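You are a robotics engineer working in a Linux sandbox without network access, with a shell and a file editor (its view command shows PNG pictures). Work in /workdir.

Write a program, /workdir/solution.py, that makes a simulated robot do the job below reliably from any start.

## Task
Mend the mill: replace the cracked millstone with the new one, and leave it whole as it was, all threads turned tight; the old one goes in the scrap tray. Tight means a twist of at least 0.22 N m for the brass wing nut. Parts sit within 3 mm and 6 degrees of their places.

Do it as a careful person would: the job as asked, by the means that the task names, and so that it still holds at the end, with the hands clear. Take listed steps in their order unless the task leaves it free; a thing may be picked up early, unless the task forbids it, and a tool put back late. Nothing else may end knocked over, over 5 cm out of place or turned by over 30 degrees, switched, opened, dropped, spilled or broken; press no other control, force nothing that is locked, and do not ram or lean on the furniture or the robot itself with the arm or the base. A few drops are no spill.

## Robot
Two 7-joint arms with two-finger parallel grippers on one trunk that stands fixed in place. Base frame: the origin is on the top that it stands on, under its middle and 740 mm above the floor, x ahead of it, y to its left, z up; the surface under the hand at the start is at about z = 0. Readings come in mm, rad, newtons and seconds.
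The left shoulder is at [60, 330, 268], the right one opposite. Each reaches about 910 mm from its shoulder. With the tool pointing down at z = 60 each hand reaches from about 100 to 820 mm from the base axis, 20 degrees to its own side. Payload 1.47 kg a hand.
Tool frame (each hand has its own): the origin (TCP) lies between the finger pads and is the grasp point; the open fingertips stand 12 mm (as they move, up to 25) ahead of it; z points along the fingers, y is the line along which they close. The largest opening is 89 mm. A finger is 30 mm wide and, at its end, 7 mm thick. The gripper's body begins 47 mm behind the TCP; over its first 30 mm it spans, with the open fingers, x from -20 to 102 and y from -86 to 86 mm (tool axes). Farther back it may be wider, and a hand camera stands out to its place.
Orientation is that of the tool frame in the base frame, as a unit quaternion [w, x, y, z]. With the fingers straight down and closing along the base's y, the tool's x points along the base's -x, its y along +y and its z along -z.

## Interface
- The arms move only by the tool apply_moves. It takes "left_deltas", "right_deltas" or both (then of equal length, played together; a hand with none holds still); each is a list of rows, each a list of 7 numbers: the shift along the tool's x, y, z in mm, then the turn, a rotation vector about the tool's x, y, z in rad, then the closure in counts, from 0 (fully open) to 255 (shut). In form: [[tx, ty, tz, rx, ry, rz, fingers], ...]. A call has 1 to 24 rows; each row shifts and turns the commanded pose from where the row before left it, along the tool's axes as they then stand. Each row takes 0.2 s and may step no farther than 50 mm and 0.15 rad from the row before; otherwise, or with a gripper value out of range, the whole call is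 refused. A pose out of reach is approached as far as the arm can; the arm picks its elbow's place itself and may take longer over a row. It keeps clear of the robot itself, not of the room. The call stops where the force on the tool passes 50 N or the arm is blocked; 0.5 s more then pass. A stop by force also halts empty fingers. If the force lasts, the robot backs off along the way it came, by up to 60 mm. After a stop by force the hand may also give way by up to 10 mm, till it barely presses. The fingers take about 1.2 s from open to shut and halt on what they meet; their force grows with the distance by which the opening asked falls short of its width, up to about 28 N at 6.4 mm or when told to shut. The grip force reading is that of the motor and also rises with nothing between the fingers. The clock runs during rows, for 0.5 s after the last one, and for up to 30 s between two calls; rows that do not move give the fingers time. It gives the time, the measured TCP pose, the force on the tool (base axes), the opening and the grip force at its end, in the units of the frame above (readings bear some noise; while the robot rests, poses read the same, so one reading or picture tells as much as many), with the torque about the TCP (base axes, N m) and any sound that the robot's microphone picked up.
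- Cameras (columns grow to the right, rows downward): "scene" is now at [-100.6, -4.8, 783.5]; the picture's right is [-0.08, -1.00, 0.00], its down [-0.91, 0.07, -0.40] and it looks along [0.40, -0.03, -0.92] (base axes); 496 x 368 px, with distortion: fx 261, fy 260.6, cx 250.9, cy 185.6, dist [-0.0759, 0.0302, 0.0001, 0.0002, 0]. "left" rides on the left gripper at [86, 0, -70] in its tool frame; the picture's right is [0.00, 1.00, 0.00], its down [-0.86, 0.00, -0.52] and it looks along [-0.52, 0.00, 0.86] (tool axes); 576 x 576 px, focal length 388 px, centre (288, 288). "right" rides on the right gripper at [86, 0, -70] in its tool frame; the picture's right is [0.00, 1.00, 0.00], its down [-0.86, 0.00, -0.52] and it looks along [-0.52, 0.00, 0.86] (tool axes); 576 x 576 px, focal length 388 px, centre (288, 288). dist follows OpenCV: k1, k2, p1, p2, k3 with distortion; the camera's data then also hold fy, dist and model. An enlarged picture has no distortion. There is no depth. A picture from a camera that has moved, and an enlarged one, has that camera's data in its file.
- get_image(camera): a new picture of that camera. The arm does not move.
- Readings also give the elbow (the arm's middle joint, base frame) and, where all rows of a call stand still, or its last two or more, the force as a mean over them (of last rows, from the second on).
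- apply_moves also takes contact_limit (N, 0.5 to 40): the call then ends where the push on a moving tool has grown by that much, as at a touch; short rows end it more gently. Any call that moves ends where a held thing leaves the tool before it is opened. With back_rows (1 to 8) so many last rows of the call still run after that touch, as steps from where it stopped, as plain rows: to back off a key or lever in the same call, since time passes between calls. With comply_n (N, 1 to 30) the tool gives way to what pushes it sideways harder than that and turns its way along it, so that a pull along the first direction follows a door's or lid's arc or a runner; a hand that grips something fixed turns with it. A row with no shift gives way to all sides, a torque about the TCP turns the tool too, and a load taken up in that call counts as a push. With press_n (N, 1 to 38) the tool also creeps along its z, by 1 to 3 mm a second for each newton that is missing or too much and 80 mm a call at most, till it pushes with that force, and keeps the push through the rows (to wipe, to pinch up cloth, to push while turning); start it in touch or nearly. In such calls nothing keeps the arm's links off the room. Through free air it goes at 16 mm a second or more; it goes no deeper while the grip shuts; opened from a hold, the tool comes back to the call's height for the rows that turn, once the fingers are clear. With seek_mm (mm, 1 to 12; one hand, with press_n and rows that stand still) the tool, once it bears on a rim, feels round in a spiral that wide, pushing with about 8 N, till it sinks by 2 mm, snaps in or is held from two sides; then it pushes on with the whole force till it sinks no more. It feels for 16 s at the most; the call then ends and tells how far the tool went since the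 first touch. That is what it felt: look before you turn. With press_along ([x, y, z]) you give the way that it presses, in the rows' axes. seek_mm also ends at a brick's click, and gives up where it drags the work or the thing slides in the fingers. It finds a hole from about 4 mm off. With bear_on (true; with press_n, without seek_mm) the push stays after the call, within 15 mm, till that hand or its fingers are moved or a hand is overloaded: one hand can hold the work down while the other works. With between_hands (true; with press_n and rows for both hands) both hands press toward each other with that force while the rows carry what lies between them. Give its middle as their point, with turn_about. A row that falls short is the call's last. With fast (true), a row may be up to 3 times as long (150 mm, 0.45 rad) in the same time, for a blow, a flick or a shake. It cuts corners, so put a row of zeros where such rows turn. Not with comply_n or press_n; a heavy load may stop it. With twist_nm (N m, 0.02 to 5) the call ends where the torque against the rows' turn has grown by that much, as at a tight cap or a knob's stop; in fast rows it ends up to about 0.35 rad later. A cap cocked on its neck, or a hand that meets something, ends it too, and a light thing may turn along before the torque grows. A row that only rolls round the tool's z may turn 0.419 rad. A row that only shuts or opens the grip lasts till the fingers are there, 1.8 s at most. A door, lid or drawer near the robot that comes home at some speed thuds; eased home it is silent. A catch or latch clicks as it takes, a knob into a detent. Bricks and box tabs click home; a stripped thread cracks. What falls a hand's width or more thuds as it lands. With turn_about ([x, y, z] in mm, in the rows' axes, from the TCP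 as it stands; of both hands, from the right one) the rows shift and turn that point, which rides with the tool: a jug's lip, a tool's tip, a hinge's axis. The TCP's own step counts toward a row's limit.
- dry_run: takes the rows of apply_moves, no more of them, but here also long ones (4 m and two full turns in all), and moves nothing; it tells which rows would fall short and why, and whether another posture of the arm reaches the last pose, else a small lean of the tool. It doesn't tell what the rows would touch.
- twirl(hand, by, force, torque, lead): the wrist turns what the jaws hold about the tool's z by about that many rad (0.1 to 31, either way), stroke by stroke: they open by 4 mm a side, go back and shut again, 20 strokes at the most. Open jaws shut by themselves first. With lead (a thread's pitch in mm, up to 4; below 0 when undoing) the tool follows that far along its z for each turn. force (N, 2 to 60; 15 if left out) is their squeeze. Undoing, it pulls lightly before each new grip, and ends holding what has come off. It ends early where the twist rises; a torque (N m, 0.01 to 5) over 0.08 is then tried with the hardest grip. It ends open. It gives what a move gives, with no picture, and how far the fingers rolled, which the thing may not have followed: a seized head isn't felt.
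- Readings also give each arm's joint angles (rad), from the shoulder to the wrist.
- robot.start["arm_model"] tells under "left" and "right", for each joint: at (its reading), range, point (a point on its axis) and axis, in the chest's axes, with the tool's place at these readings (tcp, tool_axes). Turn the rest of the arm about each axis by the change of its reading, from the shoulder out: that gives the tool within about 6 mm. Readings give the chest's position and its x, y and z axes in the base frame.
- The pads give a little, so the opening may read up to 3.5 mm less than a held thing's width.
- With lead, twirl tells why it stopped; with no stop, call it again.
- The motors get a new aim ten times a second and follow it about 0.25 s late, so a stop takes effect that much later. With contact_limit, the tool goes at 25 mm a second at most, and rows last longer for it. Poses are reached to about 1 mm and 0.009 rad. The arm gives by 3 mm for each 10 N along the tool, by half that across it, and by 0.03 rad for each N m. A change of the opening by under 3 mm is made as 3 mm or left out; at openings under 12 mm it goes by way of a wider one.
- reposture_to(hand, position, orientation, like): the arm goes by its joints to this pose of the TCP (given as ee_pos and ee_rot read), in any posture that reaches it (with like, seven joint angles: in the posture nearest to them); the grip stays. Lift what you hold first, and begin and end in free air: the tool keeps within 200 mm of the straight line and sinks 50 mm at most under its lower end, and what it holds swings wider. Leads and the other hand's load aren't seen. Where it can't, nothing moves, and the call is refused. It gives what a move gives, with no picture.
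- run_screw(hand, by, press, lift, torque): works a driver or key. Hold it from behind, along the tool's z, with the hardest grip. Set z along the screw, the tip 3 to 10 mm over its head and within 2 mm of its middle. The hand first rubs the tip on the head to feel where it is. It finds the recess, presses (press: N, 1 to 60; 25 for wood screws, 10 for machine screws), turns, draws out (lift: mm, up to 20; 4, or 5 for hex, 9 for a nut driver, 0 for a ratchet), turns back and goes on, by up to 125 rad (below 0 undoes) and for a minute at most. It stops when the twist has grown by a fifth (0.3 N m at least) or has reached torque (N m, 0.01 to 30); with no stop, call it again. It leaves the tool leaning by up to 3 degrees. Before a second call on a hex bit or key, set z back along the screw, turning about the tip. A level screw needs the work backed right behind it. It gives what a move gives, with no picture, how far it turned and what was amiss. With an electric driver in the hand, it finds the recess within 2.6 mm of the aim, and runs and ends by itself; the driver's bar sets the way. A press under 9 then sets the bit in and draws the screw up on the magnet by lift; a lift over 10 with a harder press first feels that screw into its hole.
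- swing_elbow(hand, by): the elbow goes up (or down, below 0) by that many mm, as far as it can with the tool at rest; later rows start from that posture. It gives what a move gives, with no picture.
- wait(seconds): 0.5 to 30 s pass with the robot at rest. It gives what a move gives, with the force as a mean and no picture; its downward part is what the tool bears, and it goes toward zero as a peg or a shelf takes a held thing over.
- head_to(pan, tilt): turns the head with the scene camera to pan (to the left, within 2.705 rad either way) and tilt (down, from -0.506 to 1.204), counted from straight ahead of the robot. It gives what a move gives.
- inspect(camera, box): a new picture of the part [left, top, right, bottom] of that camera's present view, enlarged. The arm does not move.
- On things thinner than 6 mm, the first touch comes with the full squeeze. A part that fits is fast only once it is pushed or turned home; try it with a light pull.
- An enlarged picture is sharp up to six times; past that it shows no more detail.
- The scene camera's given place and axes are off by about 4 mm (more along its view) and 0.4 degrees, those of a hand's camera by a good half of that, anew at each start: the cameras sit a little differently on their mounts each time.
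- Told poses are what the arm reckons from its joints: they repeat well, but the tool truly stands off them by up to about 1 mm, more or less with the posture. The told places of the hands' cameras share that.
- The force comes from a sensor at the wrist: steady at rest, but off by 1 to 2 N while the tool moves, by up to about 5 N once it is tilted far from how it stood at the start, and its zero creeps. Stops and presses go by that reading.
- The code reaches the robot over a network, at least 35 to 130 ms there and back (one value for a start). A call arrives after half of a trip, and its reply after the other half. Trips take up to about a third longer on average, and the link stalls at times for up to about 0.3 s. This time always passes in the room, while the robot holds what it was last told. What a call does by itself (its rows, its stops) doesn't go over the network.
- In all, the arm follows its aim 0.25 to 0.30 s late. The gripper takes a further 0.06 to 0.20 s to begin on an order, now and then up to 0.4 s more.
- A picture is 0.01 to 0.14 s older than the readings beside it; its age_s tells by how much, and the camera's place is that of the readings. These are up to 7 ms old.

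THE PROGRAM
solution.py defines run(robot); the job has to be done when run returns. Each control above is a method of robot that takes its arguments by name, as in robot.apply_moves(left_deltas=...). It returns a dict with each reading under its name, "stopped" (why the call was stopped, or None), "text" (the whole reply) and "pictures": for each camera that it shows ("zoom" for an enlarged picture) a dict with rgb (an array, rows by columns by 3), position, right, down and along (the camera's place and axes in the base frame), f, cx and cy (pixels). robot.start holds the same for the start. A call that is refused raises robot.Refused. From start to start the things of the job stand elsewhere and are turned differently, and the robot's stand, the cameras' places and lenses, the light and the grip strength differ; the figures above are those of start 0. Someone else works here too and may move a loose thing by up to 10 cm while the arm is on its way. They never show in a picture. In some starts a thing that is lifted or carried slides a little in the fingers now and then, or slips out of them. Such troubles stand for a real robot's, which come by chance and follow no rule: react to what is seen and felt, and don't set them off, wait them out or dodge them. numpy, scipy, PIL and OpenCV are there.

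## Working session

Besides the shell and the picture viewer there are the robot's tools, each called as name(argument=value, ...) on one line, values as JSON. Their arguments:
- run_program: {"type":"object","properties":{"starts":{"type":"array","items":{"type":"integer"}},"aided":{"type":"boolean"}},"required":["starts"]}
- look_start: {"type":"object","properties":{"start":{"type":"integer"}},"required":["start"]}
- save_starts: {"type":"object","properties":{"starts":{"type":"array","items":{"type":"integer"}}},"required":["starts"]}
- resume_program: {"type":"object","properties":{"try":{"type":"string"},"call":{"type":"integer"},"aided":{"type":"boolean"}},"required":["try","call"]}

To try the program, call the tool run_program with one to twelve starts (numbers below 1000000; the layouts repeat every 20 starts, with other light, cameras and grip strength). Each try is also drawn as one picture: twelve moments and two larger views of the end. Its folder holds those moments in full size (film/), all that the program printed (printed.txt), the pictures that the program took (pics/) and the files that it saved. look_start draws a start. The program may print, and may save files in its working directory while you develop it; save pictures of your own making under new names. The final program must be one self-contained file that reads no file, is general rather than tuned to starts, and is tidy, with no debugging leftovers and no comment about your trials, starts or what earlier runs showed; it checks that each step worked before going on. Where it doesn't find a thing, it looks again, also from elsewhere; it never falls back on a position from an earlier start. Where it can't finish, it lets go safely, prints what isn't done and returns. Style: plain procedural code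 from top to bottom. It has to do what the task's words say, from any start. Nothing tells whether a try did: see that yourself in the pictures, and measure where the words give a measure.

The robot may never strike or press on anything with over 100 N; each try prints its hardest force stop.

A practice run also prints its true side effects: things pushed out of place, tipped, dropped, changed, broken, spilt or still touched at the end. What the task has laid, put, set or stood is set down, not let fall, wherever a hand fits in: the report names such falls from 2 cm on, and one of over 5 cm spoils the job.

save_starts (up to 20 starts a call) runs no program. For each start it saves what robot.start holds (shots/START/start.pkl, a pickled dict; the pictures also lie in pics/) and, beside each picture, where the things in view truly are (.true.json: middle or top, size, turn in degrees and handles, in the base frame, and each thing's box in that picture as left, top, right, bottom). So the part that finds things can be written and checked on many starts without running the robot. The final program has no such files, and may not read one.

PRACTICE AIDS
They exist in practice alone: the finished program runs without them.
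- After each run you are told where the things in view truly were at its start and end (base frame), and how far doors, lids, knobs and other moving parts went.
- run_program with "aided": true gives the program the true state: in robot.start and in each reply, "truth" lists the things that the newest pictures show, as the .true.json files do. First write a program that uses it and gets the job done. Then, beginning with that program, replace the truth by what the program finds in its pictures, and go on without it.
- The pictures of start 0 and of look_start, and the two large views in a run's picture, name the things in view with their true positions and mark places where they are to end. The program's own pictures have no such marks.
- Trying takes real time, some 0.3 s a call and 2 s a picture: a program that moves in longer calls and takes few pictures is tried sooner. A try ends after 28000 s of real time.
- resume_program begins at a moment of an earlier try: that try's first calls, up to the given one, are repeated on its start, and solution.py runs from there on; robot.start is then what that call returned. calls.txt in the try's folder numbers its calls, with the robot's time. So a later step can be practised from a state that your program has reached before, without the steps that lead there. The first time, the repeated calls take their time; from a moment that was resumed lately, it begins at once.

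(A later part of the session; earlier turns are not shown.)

```bash
cd /workdir && cat src/p5*.py src/p6*.py
```

```text
# ---------------------------------------------------------------- looking

def covers():
    return {name: moved(frame, MODELS[name]["faces"]) for name, frame in world.items()}


def take_in(shot, error):
    fingers = moved(tool(), faces_of(hand_blocks(reading("grip_width"))))
    picture = corrected(prepared(shot, {**covers(), "hand": fingers}), error)
    picture["clear"] = ~silhouette(picture, fingers)
    return picture


def table_in(picture):
    """The cells of the map that the picture shows as part of a wide stretch of bare table."""
    wood = binary_opening(sampled(picture, picture["wood"] & picture["clear"], MAP_X, MAP_Y, 0) > 0.9, np.ones((4, 4)))
    return binary_propagation(binary_erosion(wood, np.ones((16, 16))), mask=wood)


def look():
    hand = state["hand"]
    return take_in(call("get_image", camera=hand)["pictures"][hand], state["camera error"].get(hand, np.zeros(6)))


def head_picture(box):
    return take_in(call("inspect", camera="scene", box=[int(edge) for edge in box])["pictures"]["zoom"], np.zeros(6))


def look_from_head(point):
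    """Turns the head to a point on the table and takes its whole view."""
    scene = state["robot"].start["pictures"]["scene"]
    sight_line = np.r_[point[:2], 0] - scene["position"]
    call("head_to", pan=float(np.arctan2(sight_line[1], sight_line[0])),
         tilt=float(min(1.2, np.arctan2(-sight_line[2], norm(sight_line[:2])))))
    picture = head_picture([0, 0, *np.shape(scene["rgb"])[1::-1]])
    state["bare table"] |= table_in(picture)
    return picture


def look_closer(wide, point, radius):
    """An enlargement of the head's present view round the point."""
    half = max(radius * wide["f"] / norm(point - wide["camera"][:3, 3]), 30) * np.array([4 / 3, 1])
    middle = np.clip(project(wide, point), half + 1, wide["size"] - half - 2)
    return head_picture(np.r_[middle - half, middle + half])


def convincing(name, frame, pictures):
    return frame is not None and belief(name, frame, pictures) > LEAST_BELIEF[name]


def on_spindle(name):
    return name in world and name in SEAT and name not in held and tilt(world[name]) < 12 and \
        norm(world[name][:2, 3] - world["mill"][:2, 3]) < 4


def move_mill(frame):
    """Corrects the mill's pose; the parts on its spindle go along."""
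    for name in [name for name in world if on_spindle(name)]:
        world[name] = shifted(world[name], frame[:3, 3] - world["mill"][:3, 3])
    world["mill"] = frame


def fit_camera(guess, pictures):
    """Fits the mill's pose and the camera's mounting error together; gives their agreement first."""
    names = ["mill"] + [name for name in world if on_spindle(name) and name != "crank"]
    spread = np.array([2, 2, 4, 0.004, 0.004, 0.004])

    def errors(x):
        change = world["mill"] @ pose([x[6], x[7], 0], spin("z", x[8])) @ inv(world["mill"])
        return np.concatenate([x[:6], x[6:] / 10] + [
            misfit(pairs, change @ world[name], corrected(picture, x[:6] * spread))
            for pairs, name, picture in paired if pairs])

    x = np.zeros(9)
    move_mill(guess)
    for reach in (10, 8, 6, 5, 4, 3, 2, 1.5, 1.2):
        for picture in pictures:
            picture["cover"].update(covers())
        paired = [(match(name, world[name], corrected(picture, x[:6] * spread), reach), name, picture)
                  for name in names for picture in pictures]
        x = gauss_newton(errors, x)
        move_mill(world["mill"] @ pose([x[6], x[7], 0], spin("z", x[8])))
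        x[6:] = 0
    error = x[:6] * spread
    return agreement("mill", world["mill"], [corrected(picture, error) for picture in pictures]), world["mill"], error


def calibrate():
    """Finds how the hand's camera sits on its mount, from views of the mill all round. The mill's
    base is nearly square, so both of its quarter turns are tried."""
    pictures = []
    views = [(-130, 0, 0, 270), (-45, 0, 0, 215), (45, 0, 50, 290), (130, 0, 0, 230)]
    for angle, dx, dy, height in sorted(views, key=lambda view: view[0] * np.sign(wrist()), reverse=True):
        if hover(world["mill"][:2, 3] + [dx, dy], height, [angle, angle * 0.7]):
            pictures.append(look())
    if len(pictures) < 3:
        raise Mishap("the hand cannot look at the mill from all round")
    guess = search("mill", pictures, anchor_point("mill", world["mill"]), 24)
    fits = [fit_camera(guess @ pose(turn=spin("z", yaw)), pictures) for yaw in (0, 90)]
    agreed, mill, error = max(fits, key=lambda fit: fit[0])
    move_mill(mill)
    if agreed < 0.4:
        raise Mishap("the views of the mill do not agree")
    pictures = [corrected({**picture, "cover": {**picture["cover"], **covers()}}, error) for picture in pictures]
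    state["bare table"] |= np.any([table_in(picture) for picture in pictures], axis=0)
    state["camera error"][state["hand"]] = error
    state["mill as seen"][state["hand"]] = mill
    return pictures


def use(hand):
    """Changes the working hand. Each arm reckons the mill's place a little differently."""
    if hand != state["hand"]:
        rest()
        state["hand"] = hand
        move_mill(state["mill as seen"].get(hand, world["mill"]))
    if hand not in state["camera error"]:
        calibrate()


def best_fit(name, guesses, pictures, slack, axes=np.eye(3)):
    fits = [refine(name, guess, pictures, slack, axes) for guess in guesses]
    return max(fits, key=lambda fit: belief(name, fit, pictures))


def measure(name, picture):
    """Updates the pose of a thing from a close picture, or notes that it has gone."""
    guess = world[name]
    if on_spindle(name):
        fit = best_fit(name, [guess, upright(guess, SEAT[name])], [picture], [2, 2, 1, 0.5, 0.5, 5])
    elif tilt(guess) > 5:
        fit = refine(name, guess, [picture], [2, 2, 0.5, 0.5, 0.5, 5])
    else:
        fits = [refine(name, guess, [picture], [3, 3, 0, 0, 0, 5]),
                search(name, [picture], anchor_point(name, guess), 12)]
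        fit = max(fits, key=lambda fit: evidence(name, fit, picture))
        if not convincing(name, fit, [picture]):
            fit = sight(name, picture, guess[:3, 3], 130)
    if convincing(name, fit, [picture]):
        world[name] = alike(name, fit, guess)
    else:
        lose(name)
    return name in world


def measure_load(picture):
    """Updates how the gripped part sits in the fingers; what rides on it goes along."""
    name = next(iter(held))
    slack = [2, 0.5, 2, 5, 5, 12] if name == "nut" else [2, 0.5, 2, 1, 3, 2]
    guesses = [shifted(world[name], [0, 0, -sag]) for sag in (0, 5, 10)]
    fit = best_fit(name, guesses, [picture], slack, tool()[:3, :3])
    if convincing(name, fit, [picture]):
        change = alike(name, fit, world[name]) @ inv(world[name])
        for part in held:
            world[part] = change @ world[part]
            held[part] = inv(tool()) @ world[part]


def likely_spots(name, picture, near):
    """Patches with the table round them that may be the thing, the plainest and nearest first. The
    mill is told by its red crank."""
    clue, raised = ("crank", SEAT["crank"]) if name == "mill" else (name, 0)
    height = raised + LOOKS[clue]["anchor"][2]
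    table = picture["wood"] | ~picture["clear"]
    for faces in picture["cover"].values():
        table |= silhouette(picture, faces)
    spots = []
    for contrast, point in patches(clue, [picture], near, 600, [height]):
        xs, ys = point[:2, None] + np.linspace(-1, 1, 25) * (2 * LOOKS[name]["radius"] + 40)
        share = sampled(picture, table, xs, ys, height).mean()
        if share > 0.3 and norm(point[:2]) > 100 and norm(point[:2] - in_bounds(point)) < 100:
            spots.append((contrast * share ** 2 / (400 + norm(point[:2] - near[:2])), point))
    return [point for _, point in sorted(spots, key=lambda spot: -spot[0])]


def spot_from_head(name, wide, near):
    """Enlarges the likely spots of a head picture until the thing is seen to stand in one of them."""
    for point in likely_spots(name, wide, near)[:4]:
        picture = look_closer(wide, point, 80 + 1.5 * LOOKS[name]["radius"])
        fit = search(name, [picture], point * [1, 1, 0], 12 + 0.9 * LOOKS[name]["radius"])
        if convincing(name, fit, [picture]):
            world[name] = alike(name, fit, last_seen.get(name, np.eye(4)))
            return True
    return False


def examine(name, point):
    """Looks at a patch from three sides, and finds out whether the thing lies there, and how. It has
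    to lie on the table or on another thing, which may be one that is missing too."""
    height, pictures = max(point[2] + 130, 170), []
    for angles in ((-100, -70, -130), (0, 30, -30), (100, 70, 130))[::1 if wrist() < 0 else -1]:
        if hover(point, height, angles):
            pictures.append(look())
    if len(pictures) == 1:
        follow([tool() @ pose([0, 0, -70])], 25)
        pictures.append(look())
    best, best_belief = None, LEAST_BELIEF[name]
    span = 100 + norm(MODELS[name]["skin"] - LOOKS[name]["anchor"], axis=1).max() / 2
    for _, centre in patches(name, pictures, point, span, np.arange(5, 175, 5))[:3]:
        fit = search(name, pictures, centre, min(8 * LOOKS[name]["grain"], 20), tumbled=True)
        if tilt(fit) < 5:
            fit = refine(name, upright(fit, fit[2, 3]), pictures, [2, 2, 2, 0, 0, 5])
        skin = moved(fit, MODELS[name]["skin"])
        others_missing = set(last_seen) - set(world) - {name}
        borne = others_missing or skin[:, 2].min() < 5 or cKDTree(standing()).query(skin)[0].min() < 6
        if borne and belief(name, fit, pictures) > best_belief:
            best, best_belief = fit, belief(name, fit, pictures)
        if best_belief > 0.5:
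            break
    if best is not None:
        world[name] = alike(name, best, last_seen.get(name, best))
    return name in world


def outlooks(near):
    """Pictures in which a lost thing may show: from over its last place, from the head, from all round."""
    for angles in ((-90, -60, -30), (90, 60, 30)):
        if hover(near, 330, angles):
            yield look()
    rest()
    yield look_from_head(near)
    for way in range(0, 360, 60):
        if hover(near[:2] + spin("z", way)[:2, 0] * 230, 330):
            yield look()
    rest()
    yield look_from_head(world["mill"][:3, 3])


def find(name):
    """Searches for a thing whose place is not known."""
    near, tried = last_seen.get(name, world["mill"])[:3, 3], []
    for picture in outlooks(near):
        spots = [spot for spot in likely_spots(name, picture, near) if all(norm(spot - other) > 40 for other in tried)]
        for point in spots[:2]:
            tried.append(point)
            if norm(point[:2] - SHOULDER[state["hand"]]) > 690 and not held:
                use("right" if state["hand"] == "left" else "left")
            if examine(name, point):
                return
    raise Mishap(f"the {name} is not to be found")


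def survey():
    """Finds the mill, the tray and the new stone from the head, then the mill's parts from the hand."""
    ahead = np.array([300, 0, 0])
    for aside in (0, 300, -300, 0):
        if "mill" in world or spot_from_head("mill", look_from_head(ahead + [0, aside, 0]), ahead):
            break
        state["hand"] = "left" if aside else "right"
        rest()
    else:
        raise Stuck("the mill is not to be found")
    for name in ("old stone", "crank", "hopper"):
        world[name] = at_height(world["mill"], SEAT[name])
    for hand in ("right", "left"):
        state["hand"] = hand
        rest()
    for aside in (0, -250, 250):
        wide = look_from_head(world["mill"][:3, 3] + [0, aside, 0])
        for name in {"tray", "new stone"} - set(world):
            spot_from_head(name, wide, world["mill"][:3, 3])
    pictures = calibrate()
    for name in ("crank", "nut"):
        seat = at_height(world["mill"], SEAT[name])
        world[name] = alike(name, search(name, pictures, seat[:3, 3], 72 if name == "crank" else 3), seat)
        if not (convincing(name, world[name], pictures) and on_spindle(name)):
            raise Mishap(f"the {name} is not to be made out on the mill")
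    world["old stone"] = at_height(world["crank"], SEAT["old stone"])
    world["hopper"] = at_height(world["mill"], SEAT["hopper"])
    state["bare table"] |= plan_of(standing(), 30)
    state["places"] = {name: world[name].copy() for name in ("crank", "hopper", "nut")}
    state["places"]["new stone"] = world["old stone"].copy()


# ---------------------------------------------------------------- handling the parts

NUT_GRIP = 27                  # the grasp point's height over the nut's foot, with the fingertips on its hub
NUT_PLAY = 21                  # how far the fingers turn on the hub before they meet the wings
LOWEST_OVER_SPINDLE = 116.5    # any lower, and the palm would meet the spindle's tip
LEANS = (-25, 65)              # how far the hand can lean near the table
MOST_SLANT = 40                # how far the line between its fingers can slant there

# The grip on each upright part: the tool's yaws in the part's frame, the height of the grasp point,
# the part's width there and the opening with which the fingers come.
GRIPS = {
    "nut": ((90, 270), NUT_GRIP, 16.7, 40),
    "hopper": (range(18, 360, 36), 41, 54, 78),
    "old stone": (range(0, 360, 60), 64, 28, 50),
    "new stone": (range(0, 360, 60), 57, 28, 56),
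    "crank": ((60, 120, 240, 300), 26.5, 42, 62),
}
# Makeshift grips for a part that has fallen: the point between the fingers and the line along which
# they close (both in the part's frame), the part's width there, the opening and the grip's cost.
PINCHES = {
    "nut": [((0, 0, 5.5), 0, 16.7, 32, 0), ((0, 0, 21.5), 0, 3.2, 20, 0), ((0, 0, 15.5), 90, 40, 54, 2),
            ((0, 16, 16), 0, 3.2, 20, 4), ((0, -16, 16), 0, 3.2, 20, 4)],
    "hopper": [((0, 0, 27), line, 55, 78, 0) for line in range(0, 180, 18)],
    "crank": [((0, -85, 36), 90, 22, 44, 0), ((0, 67, 23), 90, 37, 56, 0.5),
              ((0, 0, 7), 30, 42, 62, 0), ((0, 0, 7), 150, 42, 62, 0)],
}


def seat_options(name):
    """The poses on the mill in which the part is as it was at first."""
    period = 360 if name == "hopper" else LOOKS[name]["period"]
    place = np.r_[world["mill"][:2, 3], SEAT[name]]
    return [pose(place, state["places"][name][:3, :3] @ spin("z", yaw)) for yaw in range(0, 360, period)]


def off_table(frame, width):
    """The tool pose, raised if need be so that the fingertips only just bear on the table."""
    return shifted(frame, [0, 0, max(0, -1.5 - moved(frame, faces_of(hand_blocks(width)))[..., 2].min())])


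def proper_grips(name):
    """Each grip's cost and tool pose, with the part's width and the opening."""
    yaws, height, width, opening = GRIPS[name]
    for yaw, lean in itertools.product(yaws, (0,) if on_spindle(name) else (0, -20, 20)):
        grip = pointing_down([0, 0, height - 10], yaw, lean) @ pose([0, 0, -10])
        strain = min(abs(wrist_at(seat @ grip)) for seat in seat_options(name)) if name != "old stone" else 0
< truncated lines 321-353 >
...grips, makeshift_grips):
            goal, sizes = best_pose(grips(name), finger_blocks)
            if sizes:
                state["makeshift"] = grips is makeshift_grips
                return goal, *sizes
    lose(name)
    raise Mishap(f"neither hand can get at the {name}")


def approach(name):
    """Puts the open fingers of a hand round the part, wherever it is; gives its width there."""
    for _ in range(5):
        if name not in world:
            find(name)
        goal, width, opening = choose_grip(name)
        grip = inv(world[name]) @ goal
        set_jaws(opening, at_once=False)
        travel(shifted(goal, [0, 0, 75]))
        if not measure(name, look()) or norm((world[name] @ grip - goal)[:3, 3]) > 20:
            continue
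        if norm(rotation_vector((inv(goal) @ world[name] @ grip)[:3, :3])) > 0.2:
            continue
        goal = world[name] @ grip
        follow([goal @ pose([0, 0, -45])], 25)
        feel_to(goal, 7)
        if measure(name, look()) and norm((world[name] @ grip - tool())[:3, 3]) < 5:
            feel_to(world[name] @ grip, 7)
            return width
        follow([tool() @ pose([0, 0, -45])], 15)
    raise Mishap(f"the fingers cannot be put round the {name}")


def close_on(name, width):
    set_jaws(0)
    if abs(reading("grip_width") - width) > 4:
        if not on_spindle(name):
            lose(name)
        raise Mishap(f"the fingers did not close properly on the {name}")


def stroke_back(frame, way):
    """Lets go of the nut and comes back by half a turn from that pose, for the next stroke."""
    set_jaws(52)
    roll(-180 * way)
    frame = pose(frame[:3, 3], spin("z", -180 * way) @ frame[:3, :3])
    follow([frame], 10)
    return frame


def unscrew(width):
    """Undoes the nut until it comes away at a light pull."""
    frame = pointing_down([*world["mill"][:2, 3], world["nut"][2, 3] + NUT_GRIP], yaw_of(tool()))
    for _ in range(20):
        sweep = max(105 - wrist(), 5)
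        close_on("nut", width)
        if roll(sweep, PITCH * sweep / 360):
            raise Mishap("the nut does not turn")
        frame = pose(frame[:3, 3] + [0, 0, PITCH * sweep / 360], spin("z", sweep) @ frame[:3, :3])
        world["nut"] = frame @ inv(pointing_down([0, 0, NUT_GRIP], 90 + NUT_PLAY))
        if world["nut"][2, 3] > SEAT["nut"] + 6:
            before = tool()
            feel_to(shifted(before, [0, 0, 5]), 8, step=1.5)
            if tool()[2, 3] > before[2, 3] + 3:
                world["nut"] = tool() @ inv(before) @ world["nut"]
                return
        frame = stroke_back(frame, 1)
    raise Mishap("the nut does not come off")


def take(name):
    """Grips the part and lifts it free."""
    if name == "old stone" and "crank" not in world:
        find("crank")
    width = approach(name)
    threaded = on_spindle(name)
    riders = [name]
    if "crank" in world and name.endswith("stone") and \
            norm(world["crank"][:3, 3] - moved(world[name], [0, 0, 24])) < 8:
        riders.append("crank")
    if name == "nut" and threaded:
        unscrew(width)
    else:
        close_on(name, width)
    state["held width"] = reading("grip_width")
    for rider in riders:
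        held[rider] = inv(tool()) @ world[rider]
    rise = SPINDLE_TOP + 8 - world[name][2, 3] if threaded else 30
    follow([shifted(tool(), [0, 0, rise])], 10)


def let_go(name, height):
    """Opens the fingers, lifts the hand, and looks whether the load has come to rest at that height."""
    names, drop = list(held), world[name][2, 3] - height
    set_jaws(min(reading("grip_width") + 28, 88))
    for part in names:
        world[part] = upright(world[part], world[part][2, 3] - drop)
    follow([shifted(tool(), [0, 0, 70])], 20)
    picture = look()
    for part in names:
        measure(part, picture)


def set_down(name, goal, floor):
    """Lowers the tool at the goal until the part, or a fingertip, bears on the floor, and lets go."""
    goal = shifted(goal, [0, 0, floor - moved(goal, bulk(hand_blocks(reading("grip_width"))))[:, 2].min()])
    follow([shifted(goal, [0, 0, 25])], 20)
    feel_to(shifted(goal, [0, 0, 1.5 if state["makeshift"] else -8]), 5 if name.endswith("stone") else 3, step=3)
    if tool()[2, 3] > goal[2, 3] + 4:
        feel_to(shifted(goal, [0, 0, -2]), 6, step=2)
    if tool()[2, 3] > goal[2, 3] + 12:
        raise Mishap(f"something is in the way of the {name}")
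    let_go(name, floor)


def held_blocks(_):
    return finger_blocks((reading("grip_width"), min(reading("grip_width") + 28, 88)))


def righted(name):
    """The tool's orientation in which the part is as nearly upright as the hand can turn it: about the
    line of the grip or, for the crank, about its length."""
    axis = np.array([0, 1, 0]) if name == "crank" else held[name][1, :3]
    options = []
    for angle in range(-180, 180, 2):
        frame = pose(turn=rotation(np.radians(angle) * axis)) @ inv(held[name])
        lean, slant = lean_of(frame), abs(np.degrees(np.arcsin(frame[2, 1])))
        options.append((abs(angle) + 10 * abs(lean - np.clip(lean, *LEANS)) + 10 * max(slant - MOST_SLANT, 0), frame))
    return min(options, key=lambda option: option[0])[1]


def resting_options(name, spot, floor, spot_cost=0):
    """Tool poses that stand the part on the spot."""
    stance = righted(name)
    lowest = moved(stance, bulk(hand_blocks(reading("grip_width"))))[:, 2].min()
    for yaw in range(0, 360, 30):
        frame = pose([*spot, floor - lowest], spin("z", yaw)) @ stance
        cost = abs(abs(wrist_at(frame)) - 85) / 10 if state["makeshift"] else abs(turn_to(frame)) / 90
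        yield spot_cost + cost, frame, floor


def free_spots(name):
    """Places on the bare table with room round them, with a cost for each, the handiest first."""
    room = 140 if "crank" in held else 110 if name.endswith("stone") else 85
    from_tall = distances(clutter() > 0)[::4, ::4]
    free = np.minimum(distances(plan_of(standing(), 5))[::4, ::4], from_tall) > room
    spots = np.argwhere(free) * 20 + [MAP_X[0], MAP_Y[0]]
    reach = norm(spots - SHOULDER[state["hand"]], axis=1)
    aside = SIDE[state["hand"]] * (spots - world["mill"][:2, 3])[:, 1]
    cost = norm(spots - (tool() if state["makeshift"] else world["mill"])[:2, 3], axis=1)
    cost += 2 * np.maximum(80 - aside, 0) + 3 * np.maximum(170 - from_tall[free], 0)
    cost += 5 * np.maximum(abs(reach - 420) - 180, 0) + 5 * np.maximum(200 - spots[:, 0], 0)
    return [(cost[k] / 40, spots[k]) for k in np.argsort(cost)]


def put_down_here(name):
    """Lowers a part that the arm cannot carry away until it bears on something, and lets go."""
    if not feel_to(shifted(tool(), [0, 0, -8 - world[name][2, 3]]), 5, step=3) and world[name][2, 3] > 10:
        raise Stuck(f"the {name} cannot be put down")
    let_go(name, max(world[name][2, 3], 0))


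def put_on_table(name):
    options = [option for cost, spot in free_spots(name)[:160:10] for option in resting_options(name, spot, 0, cost)]
    goal, _ = best_pose(options, held_blocks)
    if goal is None:
        return put_down_here(name)
    travel(goal)
    measure_load(look())
    set_down(name, goal, 0)


def put_in_tray(name):
    for _ in range(4):
        if "tray" not in world:
            find("tray")
        spot = world["tray"][:2, 3]
        goal, floor = best_pose(resting_options(name, spot, 4), held_blocks)
        if goal is None:
            raise Mishap("the hand cannot get at the tray")
        travel(goal)
        picture = look()
        measure_load(picture)
        if measure("tray", picture) and norm(world["tray"][:2, 3] - spot) < 25:
            return set_down(name, shifted(goal, (world["tray"] - goal @ held[name])[:3, 3]), floor)
    raise Mishap("the tray is not where it was seen")


def put_on_mill(name):
    """Threads the part onto the spindle (the crank: onto the stone's boss) and lowers it to its seat."""
    options = [(0, shifted(seat, [0, 0, 30]) @ inv(held[name]), seat) for seat in seat_options(name)]
    goal, seat = best_pose(options, held_blocks)
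    if goal is None:
        return put_on_table(name)
    travel(goal)
    picture = look()
    move_mill(refine("mill", world["mill"], [picture], [1, 1, 0, 0, 0, 0], reaches=(2, 1.2)))
    measure_load(picture)
    seat = pose(world["mill"][:3, 3], seat[:3, :3])
    mouth, bottom = SPINDLE_TOP, 151 if name == "nut" else SEAT[name]
    if name == "crank":
        boss = alike("new stone", world["new stone"], seat)
        seat, mouth = at_height(boss, SEAT[name]), SEAT["hopper"]

    def with_part_at(height):
        frame = at_height(seat, height) @ inv(held[name])
        return at_height(frame, max(frame[2, 3], LOWEST_OVER_SPINDLE))

    def has_reached(height):
        return tool()[2, 3] < with_part_at(height)[2, 3] + 2.5

    for height in (mouth + 8, mouth + 4, mouth + 1.5):
        follow([with_part_at(height)], 12)
    for _ in range(3):
        if not has_reached(mouth - 7):
            feel_to(with_part_at(mouth - 8), 4, step=2)
        if has_reached(mouth - 7):
            feel_to(shifted(tool(), [0, 0, with_part_at(bottom - 1)[2, 3] - tool()[2, 3]]), 4 if name == "nut" else 12)
        if has_reached(bottom + 1):
            return let_go(name, bottom)
        play(np.zeros((2, 6)), press_n=6, seek_mm=4, press_along=(-tool()[2, :3]).tolist())
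    follow([shifted(tool(), [0, 0, SPINDLE_TOP + 10 - world[name][2, 3]])], 8)
    raise Mishap(f"the {name} does not go down onto its seat")


def is_at(name, place):
    if name not in world or name in held or tilt(world[name]) > 5:
        return False
    height = world[name][2, 3]
    if place == "mill":
        return on_spindle(name) and height < SEAT[name] + (10 if name == "nut" else 2.5)
    if place == "tray":
        return "tray" in world and abs(moved(inv(world["tray"]), world[name][:3, 3])[:2]).max() < 20 and height < 7
    return height < 3


def recover():
    """After a mishap: opens empty fingers and lifts the hand a little."""
    if not held:
        set_jaws(min(reading("grip_width") + 25, 88) if reading("grip_width") > 8 else 50)
        play(rows_through([shifted(tool(), [0, 0, 60])], 10))
        unwind()


def persist(step, *arguments, tries=16):
    """Carries out a step, and again after each mishap."""
    for _ in range(tries):
        try:
            return step(*arguments)
        except Mishap as mishap:
            print(f"Trying again: {mishap}.")
            state["failed poses"].append(state.pop("last pose", np.eye(4)))
            try:
                recover()
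            except Mishap as further:
                print(f"Also, {further}.")
    raise Stuck("the same step keeps going wrong")


def bring(name, place):
    """Takes the part to the mill, the tray or the table, and checks that it has arrived."""
    if name not in held:
        take(name)
    if state["makeshift"]:
        put_on_table(name)
        raise Mishap(f"the {name} had fallen and had to be stood up first")
    {"mill": put_on_mill, "tray": put_in_tray, "table": put_on_table}[place](name)
    if not is_at(name, place):
        raise Mishap(f"the {name} is not yet as it should be")


def tighten():
    """Screws the nut down and ends with small turns until the wrist reads a firm twist."""
    width = approach("nut")
    if not is_at("nut", "mill"):
        follow([tool() @ pose([0, 0, -45])], 15)
        bring("nut", "mill")
        width = approach("nut")
    lowest = SEAT["nut"] + NUT_GRIP - 0.3
    frame = pointing_down([*world["mill"][:2, 3], world["nut"][2, 3] + NUT_GRIP], yaw_of(tool()))
    for _ in range(20):
        sweep = min(-95 - wrist(), -5)
        rise = max(PITCH * sweep / 360, min(lowest - frame[2, 3], 0))
        idle = reading("torque")[2]
        close_on("nut", width)
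        if roll(sweep, rise, per_row=15, twist_nm=0.3):
            for _ in range(10):
                roll(-3)
                if call("wait", seconds=0.5)[state["hand"] + "_torque"][2] - idle > 0.36:
                    set_jaws(52)
                    world["nut"] = pose([*frame[:2, 3], SEAT["nut"]], spin("z", yaw_of(tool()) - 90 + NUT_PLAY))
                    follow([shifted(tool(), [0, 0, 70])], 20)
                    if not measure("nut", look()) or world["nut"][2, 3] > SEAT["nut"] + 2:
                        raise Mishap("the nut has jammed before its seat")
                    return
            frame = pointing_down(frame[:3, 3], yaw_of(tool()))
        else:
            frame = pose(frame[:3, 3] + [0, 0, rise], spin("z", sweep) @ frame[:3, :3])
        frame = stroke_back(frame, -1)
    raise Mishap("the nut does not get tight")


def check_all():
    """Looks at the finished mill and at the tray once more."""
    pictures = [look() for angles in ((-90, -60), (60, 90)) if hover(world["mill"][:2, 3], 250, angles)]
    for name, place in state["places"].items():
        world[name] = refine(name, world[name], pictures, [2, 2, 2, 1, 1, 3])
        turned = abs(wrapped(heading(world[name][:3, 0]) - heading(place[:3, 0])))
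        if not (convincing(name, world[name], pictures) and is_at(name, "mill")) or name == "crank" and turned > 6:
            raise Stuck(f"the {name} does not sit as it did")
    hover(world.get("tray", last_seen.get("tray"))[:2, 3], 200)
    picture = look()
    for name in ("tray", "old stone"):
        if name not in world or not measure(name, picture):
            find(name)
    if not is_at("old stone", "tray"):
        bring("old stone", "tray")


STEPS = [
    ("find the mill and its parts", survey),
    ("take the wing nut off", bring, "nut", "table"),
    ("take the hopper off", bring, "hopper", "table"),
    ("put the cracked stone in the scrap tray", bring, "old stone", "tray"),
    ("fit the new stone", bring, "new stone", "mill"),
    ("put the crank back", bring, "crank", "mill"),
    ("put the hopper back", bring, "hopper", "mill"),
    ("put the wing nut back", bring, "nut", "mill"),
    ("tighten the wing nut", tighten),
    ("check the work", check_all),
]


def run(robot):
    for record in (world, last_seen, held):
        record.clear()
    state.update({"robot": robot, "readings": robot.start, "hand": "left", "closure": {"left": 0, "right": 0},
                  "camera error": {}, "mill as seen": {}, "failed poses": [], "makeshift": False,
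                  "bare table": np.zeros((len(MAP_X), len(MAP_Y)), bool)})
    for number, (_, *step) in enumerate(STEPS):
        try:
            persist(*step)
        except Stuck as trouble:
            print(f"Stopped: {trouble}. Not done: {'; '.join(words for words, *_ in STEPS[number:])}.")
            break
    else:
        print("The mill is mended and the cracked stone is in the scrap tray.")
    try:
        if held:
            persist(lambda: held and put_on_table(next(iter(held))), tries=3)
        if "mill" in world:
            persist(rest, tries=2)
    except Stuck as trouble:
        print(f"The hand could not be put away: {trouble}.")
```

```bash
cd /workdir && cat src/p4*.py; sed -n 40,82p src/p6_job.py
```

```text
# ---------------------------------------------------------------- the robot

class Mishap(Exception):
    """A step went wrong, and may be tried again."""


class Stuck(Exception):
    """The job cannot go on."""


SIDE = {"left": 1, "right": -1}
SHOULDER = {"left": np.array([60, 330]), "right": np.array([60, -330])}
MAP_X, MAP_Y = np.arange(-150, 850, 5), np.arange(-900, 900, 5)

state = {}         # the robot, its last readings, the working hand and what is known of the cameras
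world = {}         # name: pose, for each thing whose place is known
last_seen = {}     # name: pose, for each thing that has gone from its place
held = {}          # name: pose in the tool frame, for what the working hand carries


def reading(name):
    return state["readings"][state["hand"] + "_" + name]


def tool():
    w, x, y, z = reading("ee_rot")
    return pose(reading("ee_pos"), Rotation.from_quat([x, y, z, w]).as_matrix())


def lose(name):
    held.pop(name, None)
    if name in world:
        last_seen[name] = world.pop(name)


def call(control, **arguments):
    """Works a control of the robot and keeps track of what the hand carries."""
    try:
        reply = getattr(state["robot"], control)(**arguments)
    except state["robot"].Refused as refusal:
        raise Mishap(f"{control} was refused: {refusal}") from refusal
    if "clock" in reply:
        state["readings"] = reply
        if held and (reading("grip_width") < state["held width"] - 5 or "left the tool" in str(reply["stopped"])):
            names = list(held)
            for name in names:
                lose(name)
            raise Mishap(f"the {names[0]} slipped out of the fingers")
        for name, frame in held.items():
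            world[name] = tool() @ frame
    return reply


def play(rows, **options):
    """Plays rows with the working hand; tells whether they were stopped."""
    rows = [[*map(float, row), state["closure"][state["hand"]]] for row in rows]
    for first in range(0, len(rows), 24):
        if call("apply_moves", **{state["hand"] + "_deltas": rows[first:first + 24]}, **options)["stopped"]:
            return True
    return False


def set_jaws(opening, at_once=True):
    state["closure"][state["hand"]] = float(np.clip((89.5 - opening) / 0.353, 0, 255)) if opening else 255
    if opening:
        held.clear()
    if at_once:
        play(np.zeros((2, 6)))


def pointing_down(place, yaw, lean=0):
    """A tool pose; at yaw 0 the camera is on the robot's side, and a positive lean lifts it."""
    return pose(place, spin("ZY", [yaw, 180 + lean]))


def yaw_of(frame):
    return heading(frame[:3, 1]) - 90


def lean_of(frame):
    return wrapped(heading([-frame[2, 2], frame[2, 0]]) - 20) + 20


def bearing(frame):
    return heading(frame[:2, 3] - SHOULDER[state["hand"]])


def wrist():
    """The last joint's angle, anticlockwise from above."""
    return SIDE[state["hand"]] * np.degrees(reading("joint angles")[6])


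def wrist_at(frame):
    """About where the last joint would stand at that pose."""
    return wrapped(yaw_of(frame) - bearing(frame) - 180)


def turn_to(goal):
    """The turn about the vertical that leads to the goal without passing the wrist's stop."""
    turn = yaw_of(goal) - yaw_of(tool())
    estimate = wrist_at(goal) - wrist() + wrapped(bearing(goal) - bearing(tool()))
    return estimate + wrapped(turn - estimate)


def between(start, goal, turn, count):
    """Poses in even steps from start (left out) to goal, with that turn about the vertical."""
    rest = rotation_vector(start[:3, :3].T @ spin("z", -turn) @ goal[:3, :3])
    return [pose(start[:3, 3] + share * (goal[:3, 3] - start[:3, 3]),
                 spin("z", share * turn) @ start[:3, :3] @ rotation(share * rest))
            for share in np.arange(1, count + 1) / count]


def rows_through(frames, step, angle=0.14):
    """Rows that lead the tool through the poses."""
    rows, here = [], tool()
    for frame in frames:
        change = inv(here) @ frame
        count = int(max(norm(change[:3, 3]) / step, norm(rotation_vector(change[:3, :3])) / angle)) + 1
        for there in between(here, frame, 0, count):
            change = inv(here) @ there
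            rows.append([*change[:3, 3], *rotation_vector(change[:3, :3])])
            here = there
    return rows


def follow(frames, step):
    """Moves through free air, and checks that the tool has arrived."""
    stopped = play(rows_through(frames, step) + [np.zeros(6)])
    for _ in range(2):
        error = inv(tool()) @ frames[-1]
        if stopped or norm(error[:3, 3]) < 5 and norm(rotation_vector(error[:3, :3])) < 0.04:
            break
        stopped = play(rows_through(frames[-1:], 15) + [np.zeros(6)])
    if stopped or norm(tool()[:3, 3] - frames[-1][:3, 3]) > 8:
        raise Mishap("the hand did not get where it was sent")


def feel_to(goal, force, step=5):
    """Moves slowly to the goal; tells whether the tool met something on the way."""
    return play(rows_through([goal], step), contact_limit=force)


def roll(degrees, rise=0, per_row=23, **options):
    """Turns the downward tool anticlockwise; tells whether it was stopped."""
    count = int(abs(degrees) / per_row) + 1
    return play([[0, 0, -rise / count, 0, 0, -np.radians(degrees) / count]] * count, **options)


# ---------------------------------------------------------------- keeping clear of things

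def cells(points):
    """The cells of the table map under the points."""
    i, j = np.rint((points[:, :2] - [MAP_X[0], MAP_Y[0]]) / 5).astype(int).T
    return np.clip(i, 0, len(MAP_X) - 1), np.clip(j, 0, len(MAP_Y) - 1)


def distances(mask):
    """How far each cell of the table map is from the mask."""
    return 5 * np.minimum(cv2.distanceTransform((~mask).astype(np.uint8), cv2.DIST_L2, 5), 999)


def plan_of(points, margin):
    """The cells of the table map that lie within the margin of one of the points."""
    mask = np.zeros_like(state["bare table"])
    mask[cells(points)] = True
    return distances(mask) < margin


def standing():
    """Points on the skins of all known things that are not being carried."""
    skins = [moved(frame, MODELS[name]["skin"]) for name, frame in world.items() if name not in held]
    return np.concatenate([np.zeros((0, 3)), *skins])


def clutter():
    """A height map of the things that have no model: a tall one is taken to stand wherever the bare
    table has not been seen."""
    return 270.0 * binary_opening(~state["bare table"] & ~plan_of(standing(), 30), np.ones((7, 7)))


def bulk(blocks):
    """Points, in the tool frame, that fill out the blocks, the wrist and the load."""
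    shares = np.stack(np.meshgrid(*[np.linspace(0, 1, 6)] * 3), -1).reshape(-1, 3)
    return np.concatenate([low + shares * (high - low) for low, high in [*blocks, *CAMERA_AND_WRIST]] +
                          [moved(frame, MODELS[name]["skin"]) for name, frame in held.items()])


def count_inside(cloud, frame, blocks, margin):
    local = moved(inv(frame), cloud[norm(cloud - frame[:3, 3], axis=1) < 330])[:, None]
    return ((local > blocks[:, 0] - margin) & (local < blocks[:, 1] + margin)).all(2).any(1).sum()


def safe_heights(hand):
    """A map of how low the hand and its load may pass. No clutter stands where their points are now."""
    unknown = maximum_filter(clutter(), 9) + 12
    np.minimum.at(unknown, cells(hand), hand[:, 2])
    known, solid = np.zeros_like(unknown), standing()
    np.maximum.at(known, cells(solid), solid[:, 2])
    return np.maximum(np.maximum(unknown, maximum_filter(known, 9) + 12), 45 if held else 110)


def route(goal):
    """Poses that lead up, across and to a place straight over the goal, as low as is safe. A hand
    that leans far is set upright for the way."""
    frames = [tool()]
    first, last = (end if tilt(end) > 150 else pointing_down(end[:3, 3], yaw_of(end)) for end in (tool(), goal))
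    for stage, turn in ((first, 0), (last, turn_to(goal)), (goal, 0)):
        change = norm(stage[:2, 3] - frames[-1][:2, 3]) / 20, turn / 7.5, (tilt(stage) - tilt(frames[-1])) / 7.5
        frames += between(frames[-1], stage, turn, int(np.ceil(np.abs(change).max())))
    points = bulk([*hand_blocks(20), *hand_blocks(88)])
    heights = safe_heights(moved(tool(), points))
    needs = [frame[2, 3] + (heights[cells(at)] - at[:, 2]).max() for frame in frames for at in [moved(frame, points)]]
    needs[-1] = max(needs[-1], goal[2, 3])
    if not held:
        needs[0] = max(needs[0], frames[0][2, 3])
    along = np.array([norm(frame[:2, 3] - goal[:2, 3]) for frame in frames])
    levels = (np.array(needs) - (1.5 if held else 0.7) * abs(along[:, None] - along)).max(1)
    return [at_height(frame, level) for frame, level in zip(frames, levels)] + [at_height(goal, needs[-1])]


def in_reach(frames):
    picks = np.unique(np.r_[np.linspace(0, len(frames) - 1, 12).astype(int), max(len(frames) - 2, 0)])
    rows = [[*row, 0] for row in np.array(rows_through([frames[i] for i in picks], 2000, 3)).tolist()]
    return "every row is in reach" in call("dry_run", **{state["hand"] + "_deltas": rows})["text"]


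def travel(goal):
    follow(route(goal), 28 if held else 45)


def best_pose(options, blocks):
    """Of the (cost, tool pose, note) options, the cheapest that is clear of things and within reach.
    A pose that has led to a mishap costs more."""
    solid, loose = standing(), maximum_filter(clutter(), 7)
    tree, ranked = cKDTree(solid[solid[:, 2] > 25]), []
    for cost, frame, note in options:
        shape = np.concatenate([blocks(note), CAMERA_AND_WRIST])
        points = moved(frame, bulk(blocks(note)))
        way_in = [frame @ pose([0, 0, -back]) for back in (0, 20, 40)]
        if points[:, 2].min() < -3 or any(count_inside(solid, stage, shape, -1.5) for stage in way_in):
            continue
        cost += 0.1 * min(count_inside(solid, frame, shape[-4:], 10), 50)
        cost += 100 * np.mean(loose[cells(points)] > np.maximum(points[:, 2], 0))
        for name, part in held.items():
            cost += 20 * np.mean(tree.query(moved(frame @ part, MODELS[name]["points"]))[0] < 7)
        cost += 4 * sum(norm(frame[:3, :3] - failed[:3, :3]) < 0.2 and norm(frame - failed) < 15
                        for failed in state["failed poses"])
        strain = abs(wrist_at(frame))
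        ranked.append((cost + (strain / 150) ** 2 + max(0, strain - 140) / 5, frame, note))
    for _, frame, note in sorted(ranked, key=lambda option: option[0])[:30]:
        if in_reach(route(frame) + [shifted(frame, [0, 0, -6])]):
            state["last pose"] = frame
            return frame, note
    return None, None


def work_middle():
    return world["mill"][:2, 3] if "mill" in world else np.array([300, 0])


def in_bounds(point):
    """The nearest place in the space round the mill within which the hand may roam."""
    return np.clip(point[:2], [70, work_middle()[1] - 520], work_middle() + [270, 520])


def hover(point, height, wrists=(0, 50, -50, 100, -100, 140, -140)):
    """Brings the hand over the point, with the first of those wrist angles that reaches."""
    place = pose([*in_bounds(point), height])
    for angle in wrists:
        frames = route(pointing_down(place[:3, 3], bearing(place) + 180 + angle))
        if in_reach(frames):
            follow(frames, 28 if held else 45)
            return True
    return False


def unwind():
    """Takes the hand up and back to the arm's usual posture if the shoulder or wrist has turned over."""
    joints = reading("joint angles")
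    if joints[5] < -0.2 or np.abs(joints[0:5:2]).max() > 1.6:
        play(rows_through([at_height(tool(), 380)], 30))
        if tool()[2, 3] < 340:
            hover(work_middle(), 380)
        call("reposture_to", hand=state["hand"], position=[340, SIDE[state["hand"]] * 330, 420],
             orientation=[0, 1, 0, 0], like=[0, -0.4, 0, 1.7, 0, 1.8, 0])


def rest():
    """Takes the working hand up and out of the way, to its own side."""
    side = SIDE[state["hand"]]
    return any(hover([x, work_middle()[1] + side * y], 420) for x, y in ((380, 400), (400, 330), (450, 250)))



def proper_grips(name):
    """Each grip's cost and tool pose, with the part's width and the opening."""
    yaws, height, width, opening = GRIPS[name]
    for yaw, lean in itertools.product(yaws, (0,) if on_spindle(name) else (0, -20, 20)):
        grip = pointing_down([0, 0, height - 10], yaw, lean) @ pose([0, 0, -10])
        strain = min(abs(wrist_at(seat @ grip)) for seat in seat_options(name)) if name != "old stone" else 0
        frame = off_table(world[name] @ grip, width)
        if tilt(frame) > 145 and norm(frame - world[name] @ grip) < 5:
            yield abs(lean) / 4 + max(0, strain - 135) / 3, frame, (width, opening)


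def makeshift_grips(name):
    """Grips on a fallen part, the best being those from which the hand can lean it back to upright."""
    for point, line, width, opening, penalty in PINCHES.get(name, []):
        for side, lean, share, depth in itertools.product((0, 180), (-24, 0, 24), (0, 0.5, 1), (16, 10, 5)):
            across = world[name][:3, :3] @ spin("z", line + side)[:, 0]
            slope = np.degrees(np.arcsin(across[2]))
            frame = pose(moved(world[name], point), spin("ZXY", [heading(across) - 90, share * slope, 180 + lean]))
            frame = off_table(frame @ pose([lean / 3, 0, depth - reach_of_tips(width)]), width)
            contacts = moved(inv(frame), moved(world[name], point) + np.outer([-0.5, 0.5], across) * width)
            bite, askew = reach_of_tips(width) - contacts[:, 2].max(), abs(slope) * (1 - share)
            needed = lean_of(inv(world[name]) @ frame)
            short = abs(needed - np.clip(needed, *LEANS))
            cost = short / 4 + (abs(lean) + abs(needed)) / 60 + askew / 3 + abs(slope) / 10 + penalty
            if bite > 1 and askew < 22 and tilt(frame) > 140:
                yield cost + 5 / bite, frame, (width, opening)


def finger_blocks(sizes):
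    """The room that the fingers take up between the part's width and the opening."""
    return np.concatenate([hand_blocks(sizes[0] + 6), hand_blocks(sizes[1])])


def choose_grip(name):
    """Picks the hand and the grip; gives the tool pose, the part's width and the opening."""
    for hand in ("left", "right"):
        use(hand)
        unwind()
        for grips in (proper_grips,) if on_spindle(name) else (proper_grips, makeshift_grips):
            goal, sizes = best_pose(grips(name), finger_blocks)
            if sizes:
                state["makeshift"] = grips is makeshift_grips
```

```bash
cd /workdir && ls runs/ | tail -30; ls runs/037_start88 runs/037_start88/film; sed -n 225,320p runs/037_start88/calls.txt | cut -c1-220
```

```text
032_start14
032_start16
032_start17
032_start19
032_start28
032_start38
033_start14
033_start43
033_start44
033_start46
033_start47
033_start53
034_start44
034_start64
035_start44
036_start44
037_start80
037_start81
037_start82
037_start84
037_start85
037_start88
037_start89
037_start90
037_start91
037_start92
037_start94
037_start95
038_start88
039_start88
runs/037_start88:
calls.txt
film
film.png
pics
printed.txt
solution.py

runs/037_start88/film:
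00_0s.png
01_27s.png
02_55s.png
03_84s.png
04_108s.png
05_138s.png
06_174s.png
07_224s.png
08_281s.png
09_369s.png
10_459s.png
11_547s.png
225 374.6 s apply_moves
226 375.9 s apply_moves
227 382.0 s apply_moves
228 382.8 s apply_moves
229 384.5 s apply_moves
230 386.1 s apply_moves
231 386.3 s get_image
232 386.7 s dry_run
233 388.1 s apply_moves
234 388.2 s get_image
235 389.6 s apply_moves
236 392.0 s apply_moves
237 392.1 s get_image
238 393.0 s apply_moves
239 395.0 s apply_moves
240 396.7 s apply_moves
241 398.4 s apply_moves
242 400.6 s apply_moves
243 401.7 s apply_moves
244 403.5 s apply_moves
245 406.6 s apply_moves
246 408.7 s apply_moves
247 411.1 s apply_moves
248 412.2 s apply_moves
249 414.0 s apply_moves
250 417.1 s apply_moves
251 419.2 s apply_moves
252 421.6 s apply_moves
253 422.6 s apply_moves
254 424.5 s apply_moves
255 427.7 s apply_moves
256 429.8 s apply_moves
257 432.0 s apply_moves
258 433.1 s apply_moves
259 434.9 s apply_moves
260 437.9 s apply_moves
261 440.0 s apply_moves
262 442.2 s apply_moves
263 443.3 s apply_moves
264 445.1 s apply_moves
265 448.4 s apply_moves
266 450.4 s apply_moves
267 452.7 s apply_moves
268 453.7 s apply_moves
269 455.6 s apply_moves
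270 458.6 s apply_moves
271 460.9 s apply_moves
272 463.1 s apply_moves
273 464.2 s apply_moves
274 466.0 s apply_moves
275 469.1 s apply_moves
276 471.1 s apply_moves
277 473.4 s apply_moves
278 474.4 s apply_moves
279 476.3 s apply_moves
280 479.3 s apply_moves
281 481.4 s apply_moves
282 483.7 s apply_moves
283 484.7 s apply_moves
284 486.6 s apply_moves
285 489.6 s apply_moves
286 491.7 s apply_moves
287 493.9 s apply_moves
288 495.0 s apply_moves
289 496.8 s apply_moves
290 500.1 s apply_moves
291 502.1 s apply_moves
292 504.4 s apply_moves
293 505.4 s apply_moves
294 507.2 s apply_moves
295 510.3 s apply_moves
296 512.4 s apply_moves
297 514.7 s apply_moves
298 515.8 s apply_moves
299 517.6 s apply_moves
300 520.7 s apply_moves
301 521.6 s apply_moves
302 522.7 s wait
303 523.5 s apply_moves
304 524.8 s wait
305 525.6 s apply_moves
306 526.7 s wait
307 527.5 s apply_moves
308 528.6 s wait
309 529.5 s apply_moves
310 530.6 s wait
311 532.2 s apply_moves
312 533.9 s apply_moves
313 533.9 s get_image
314 534.1 s dry_run
315 535.9 s apply_moves
316 536.0 s get_image
317 536.1 s dry_run
318 541.6 s apply_moves
319 541.7 s get_image
320 541.8 s dry_run
```

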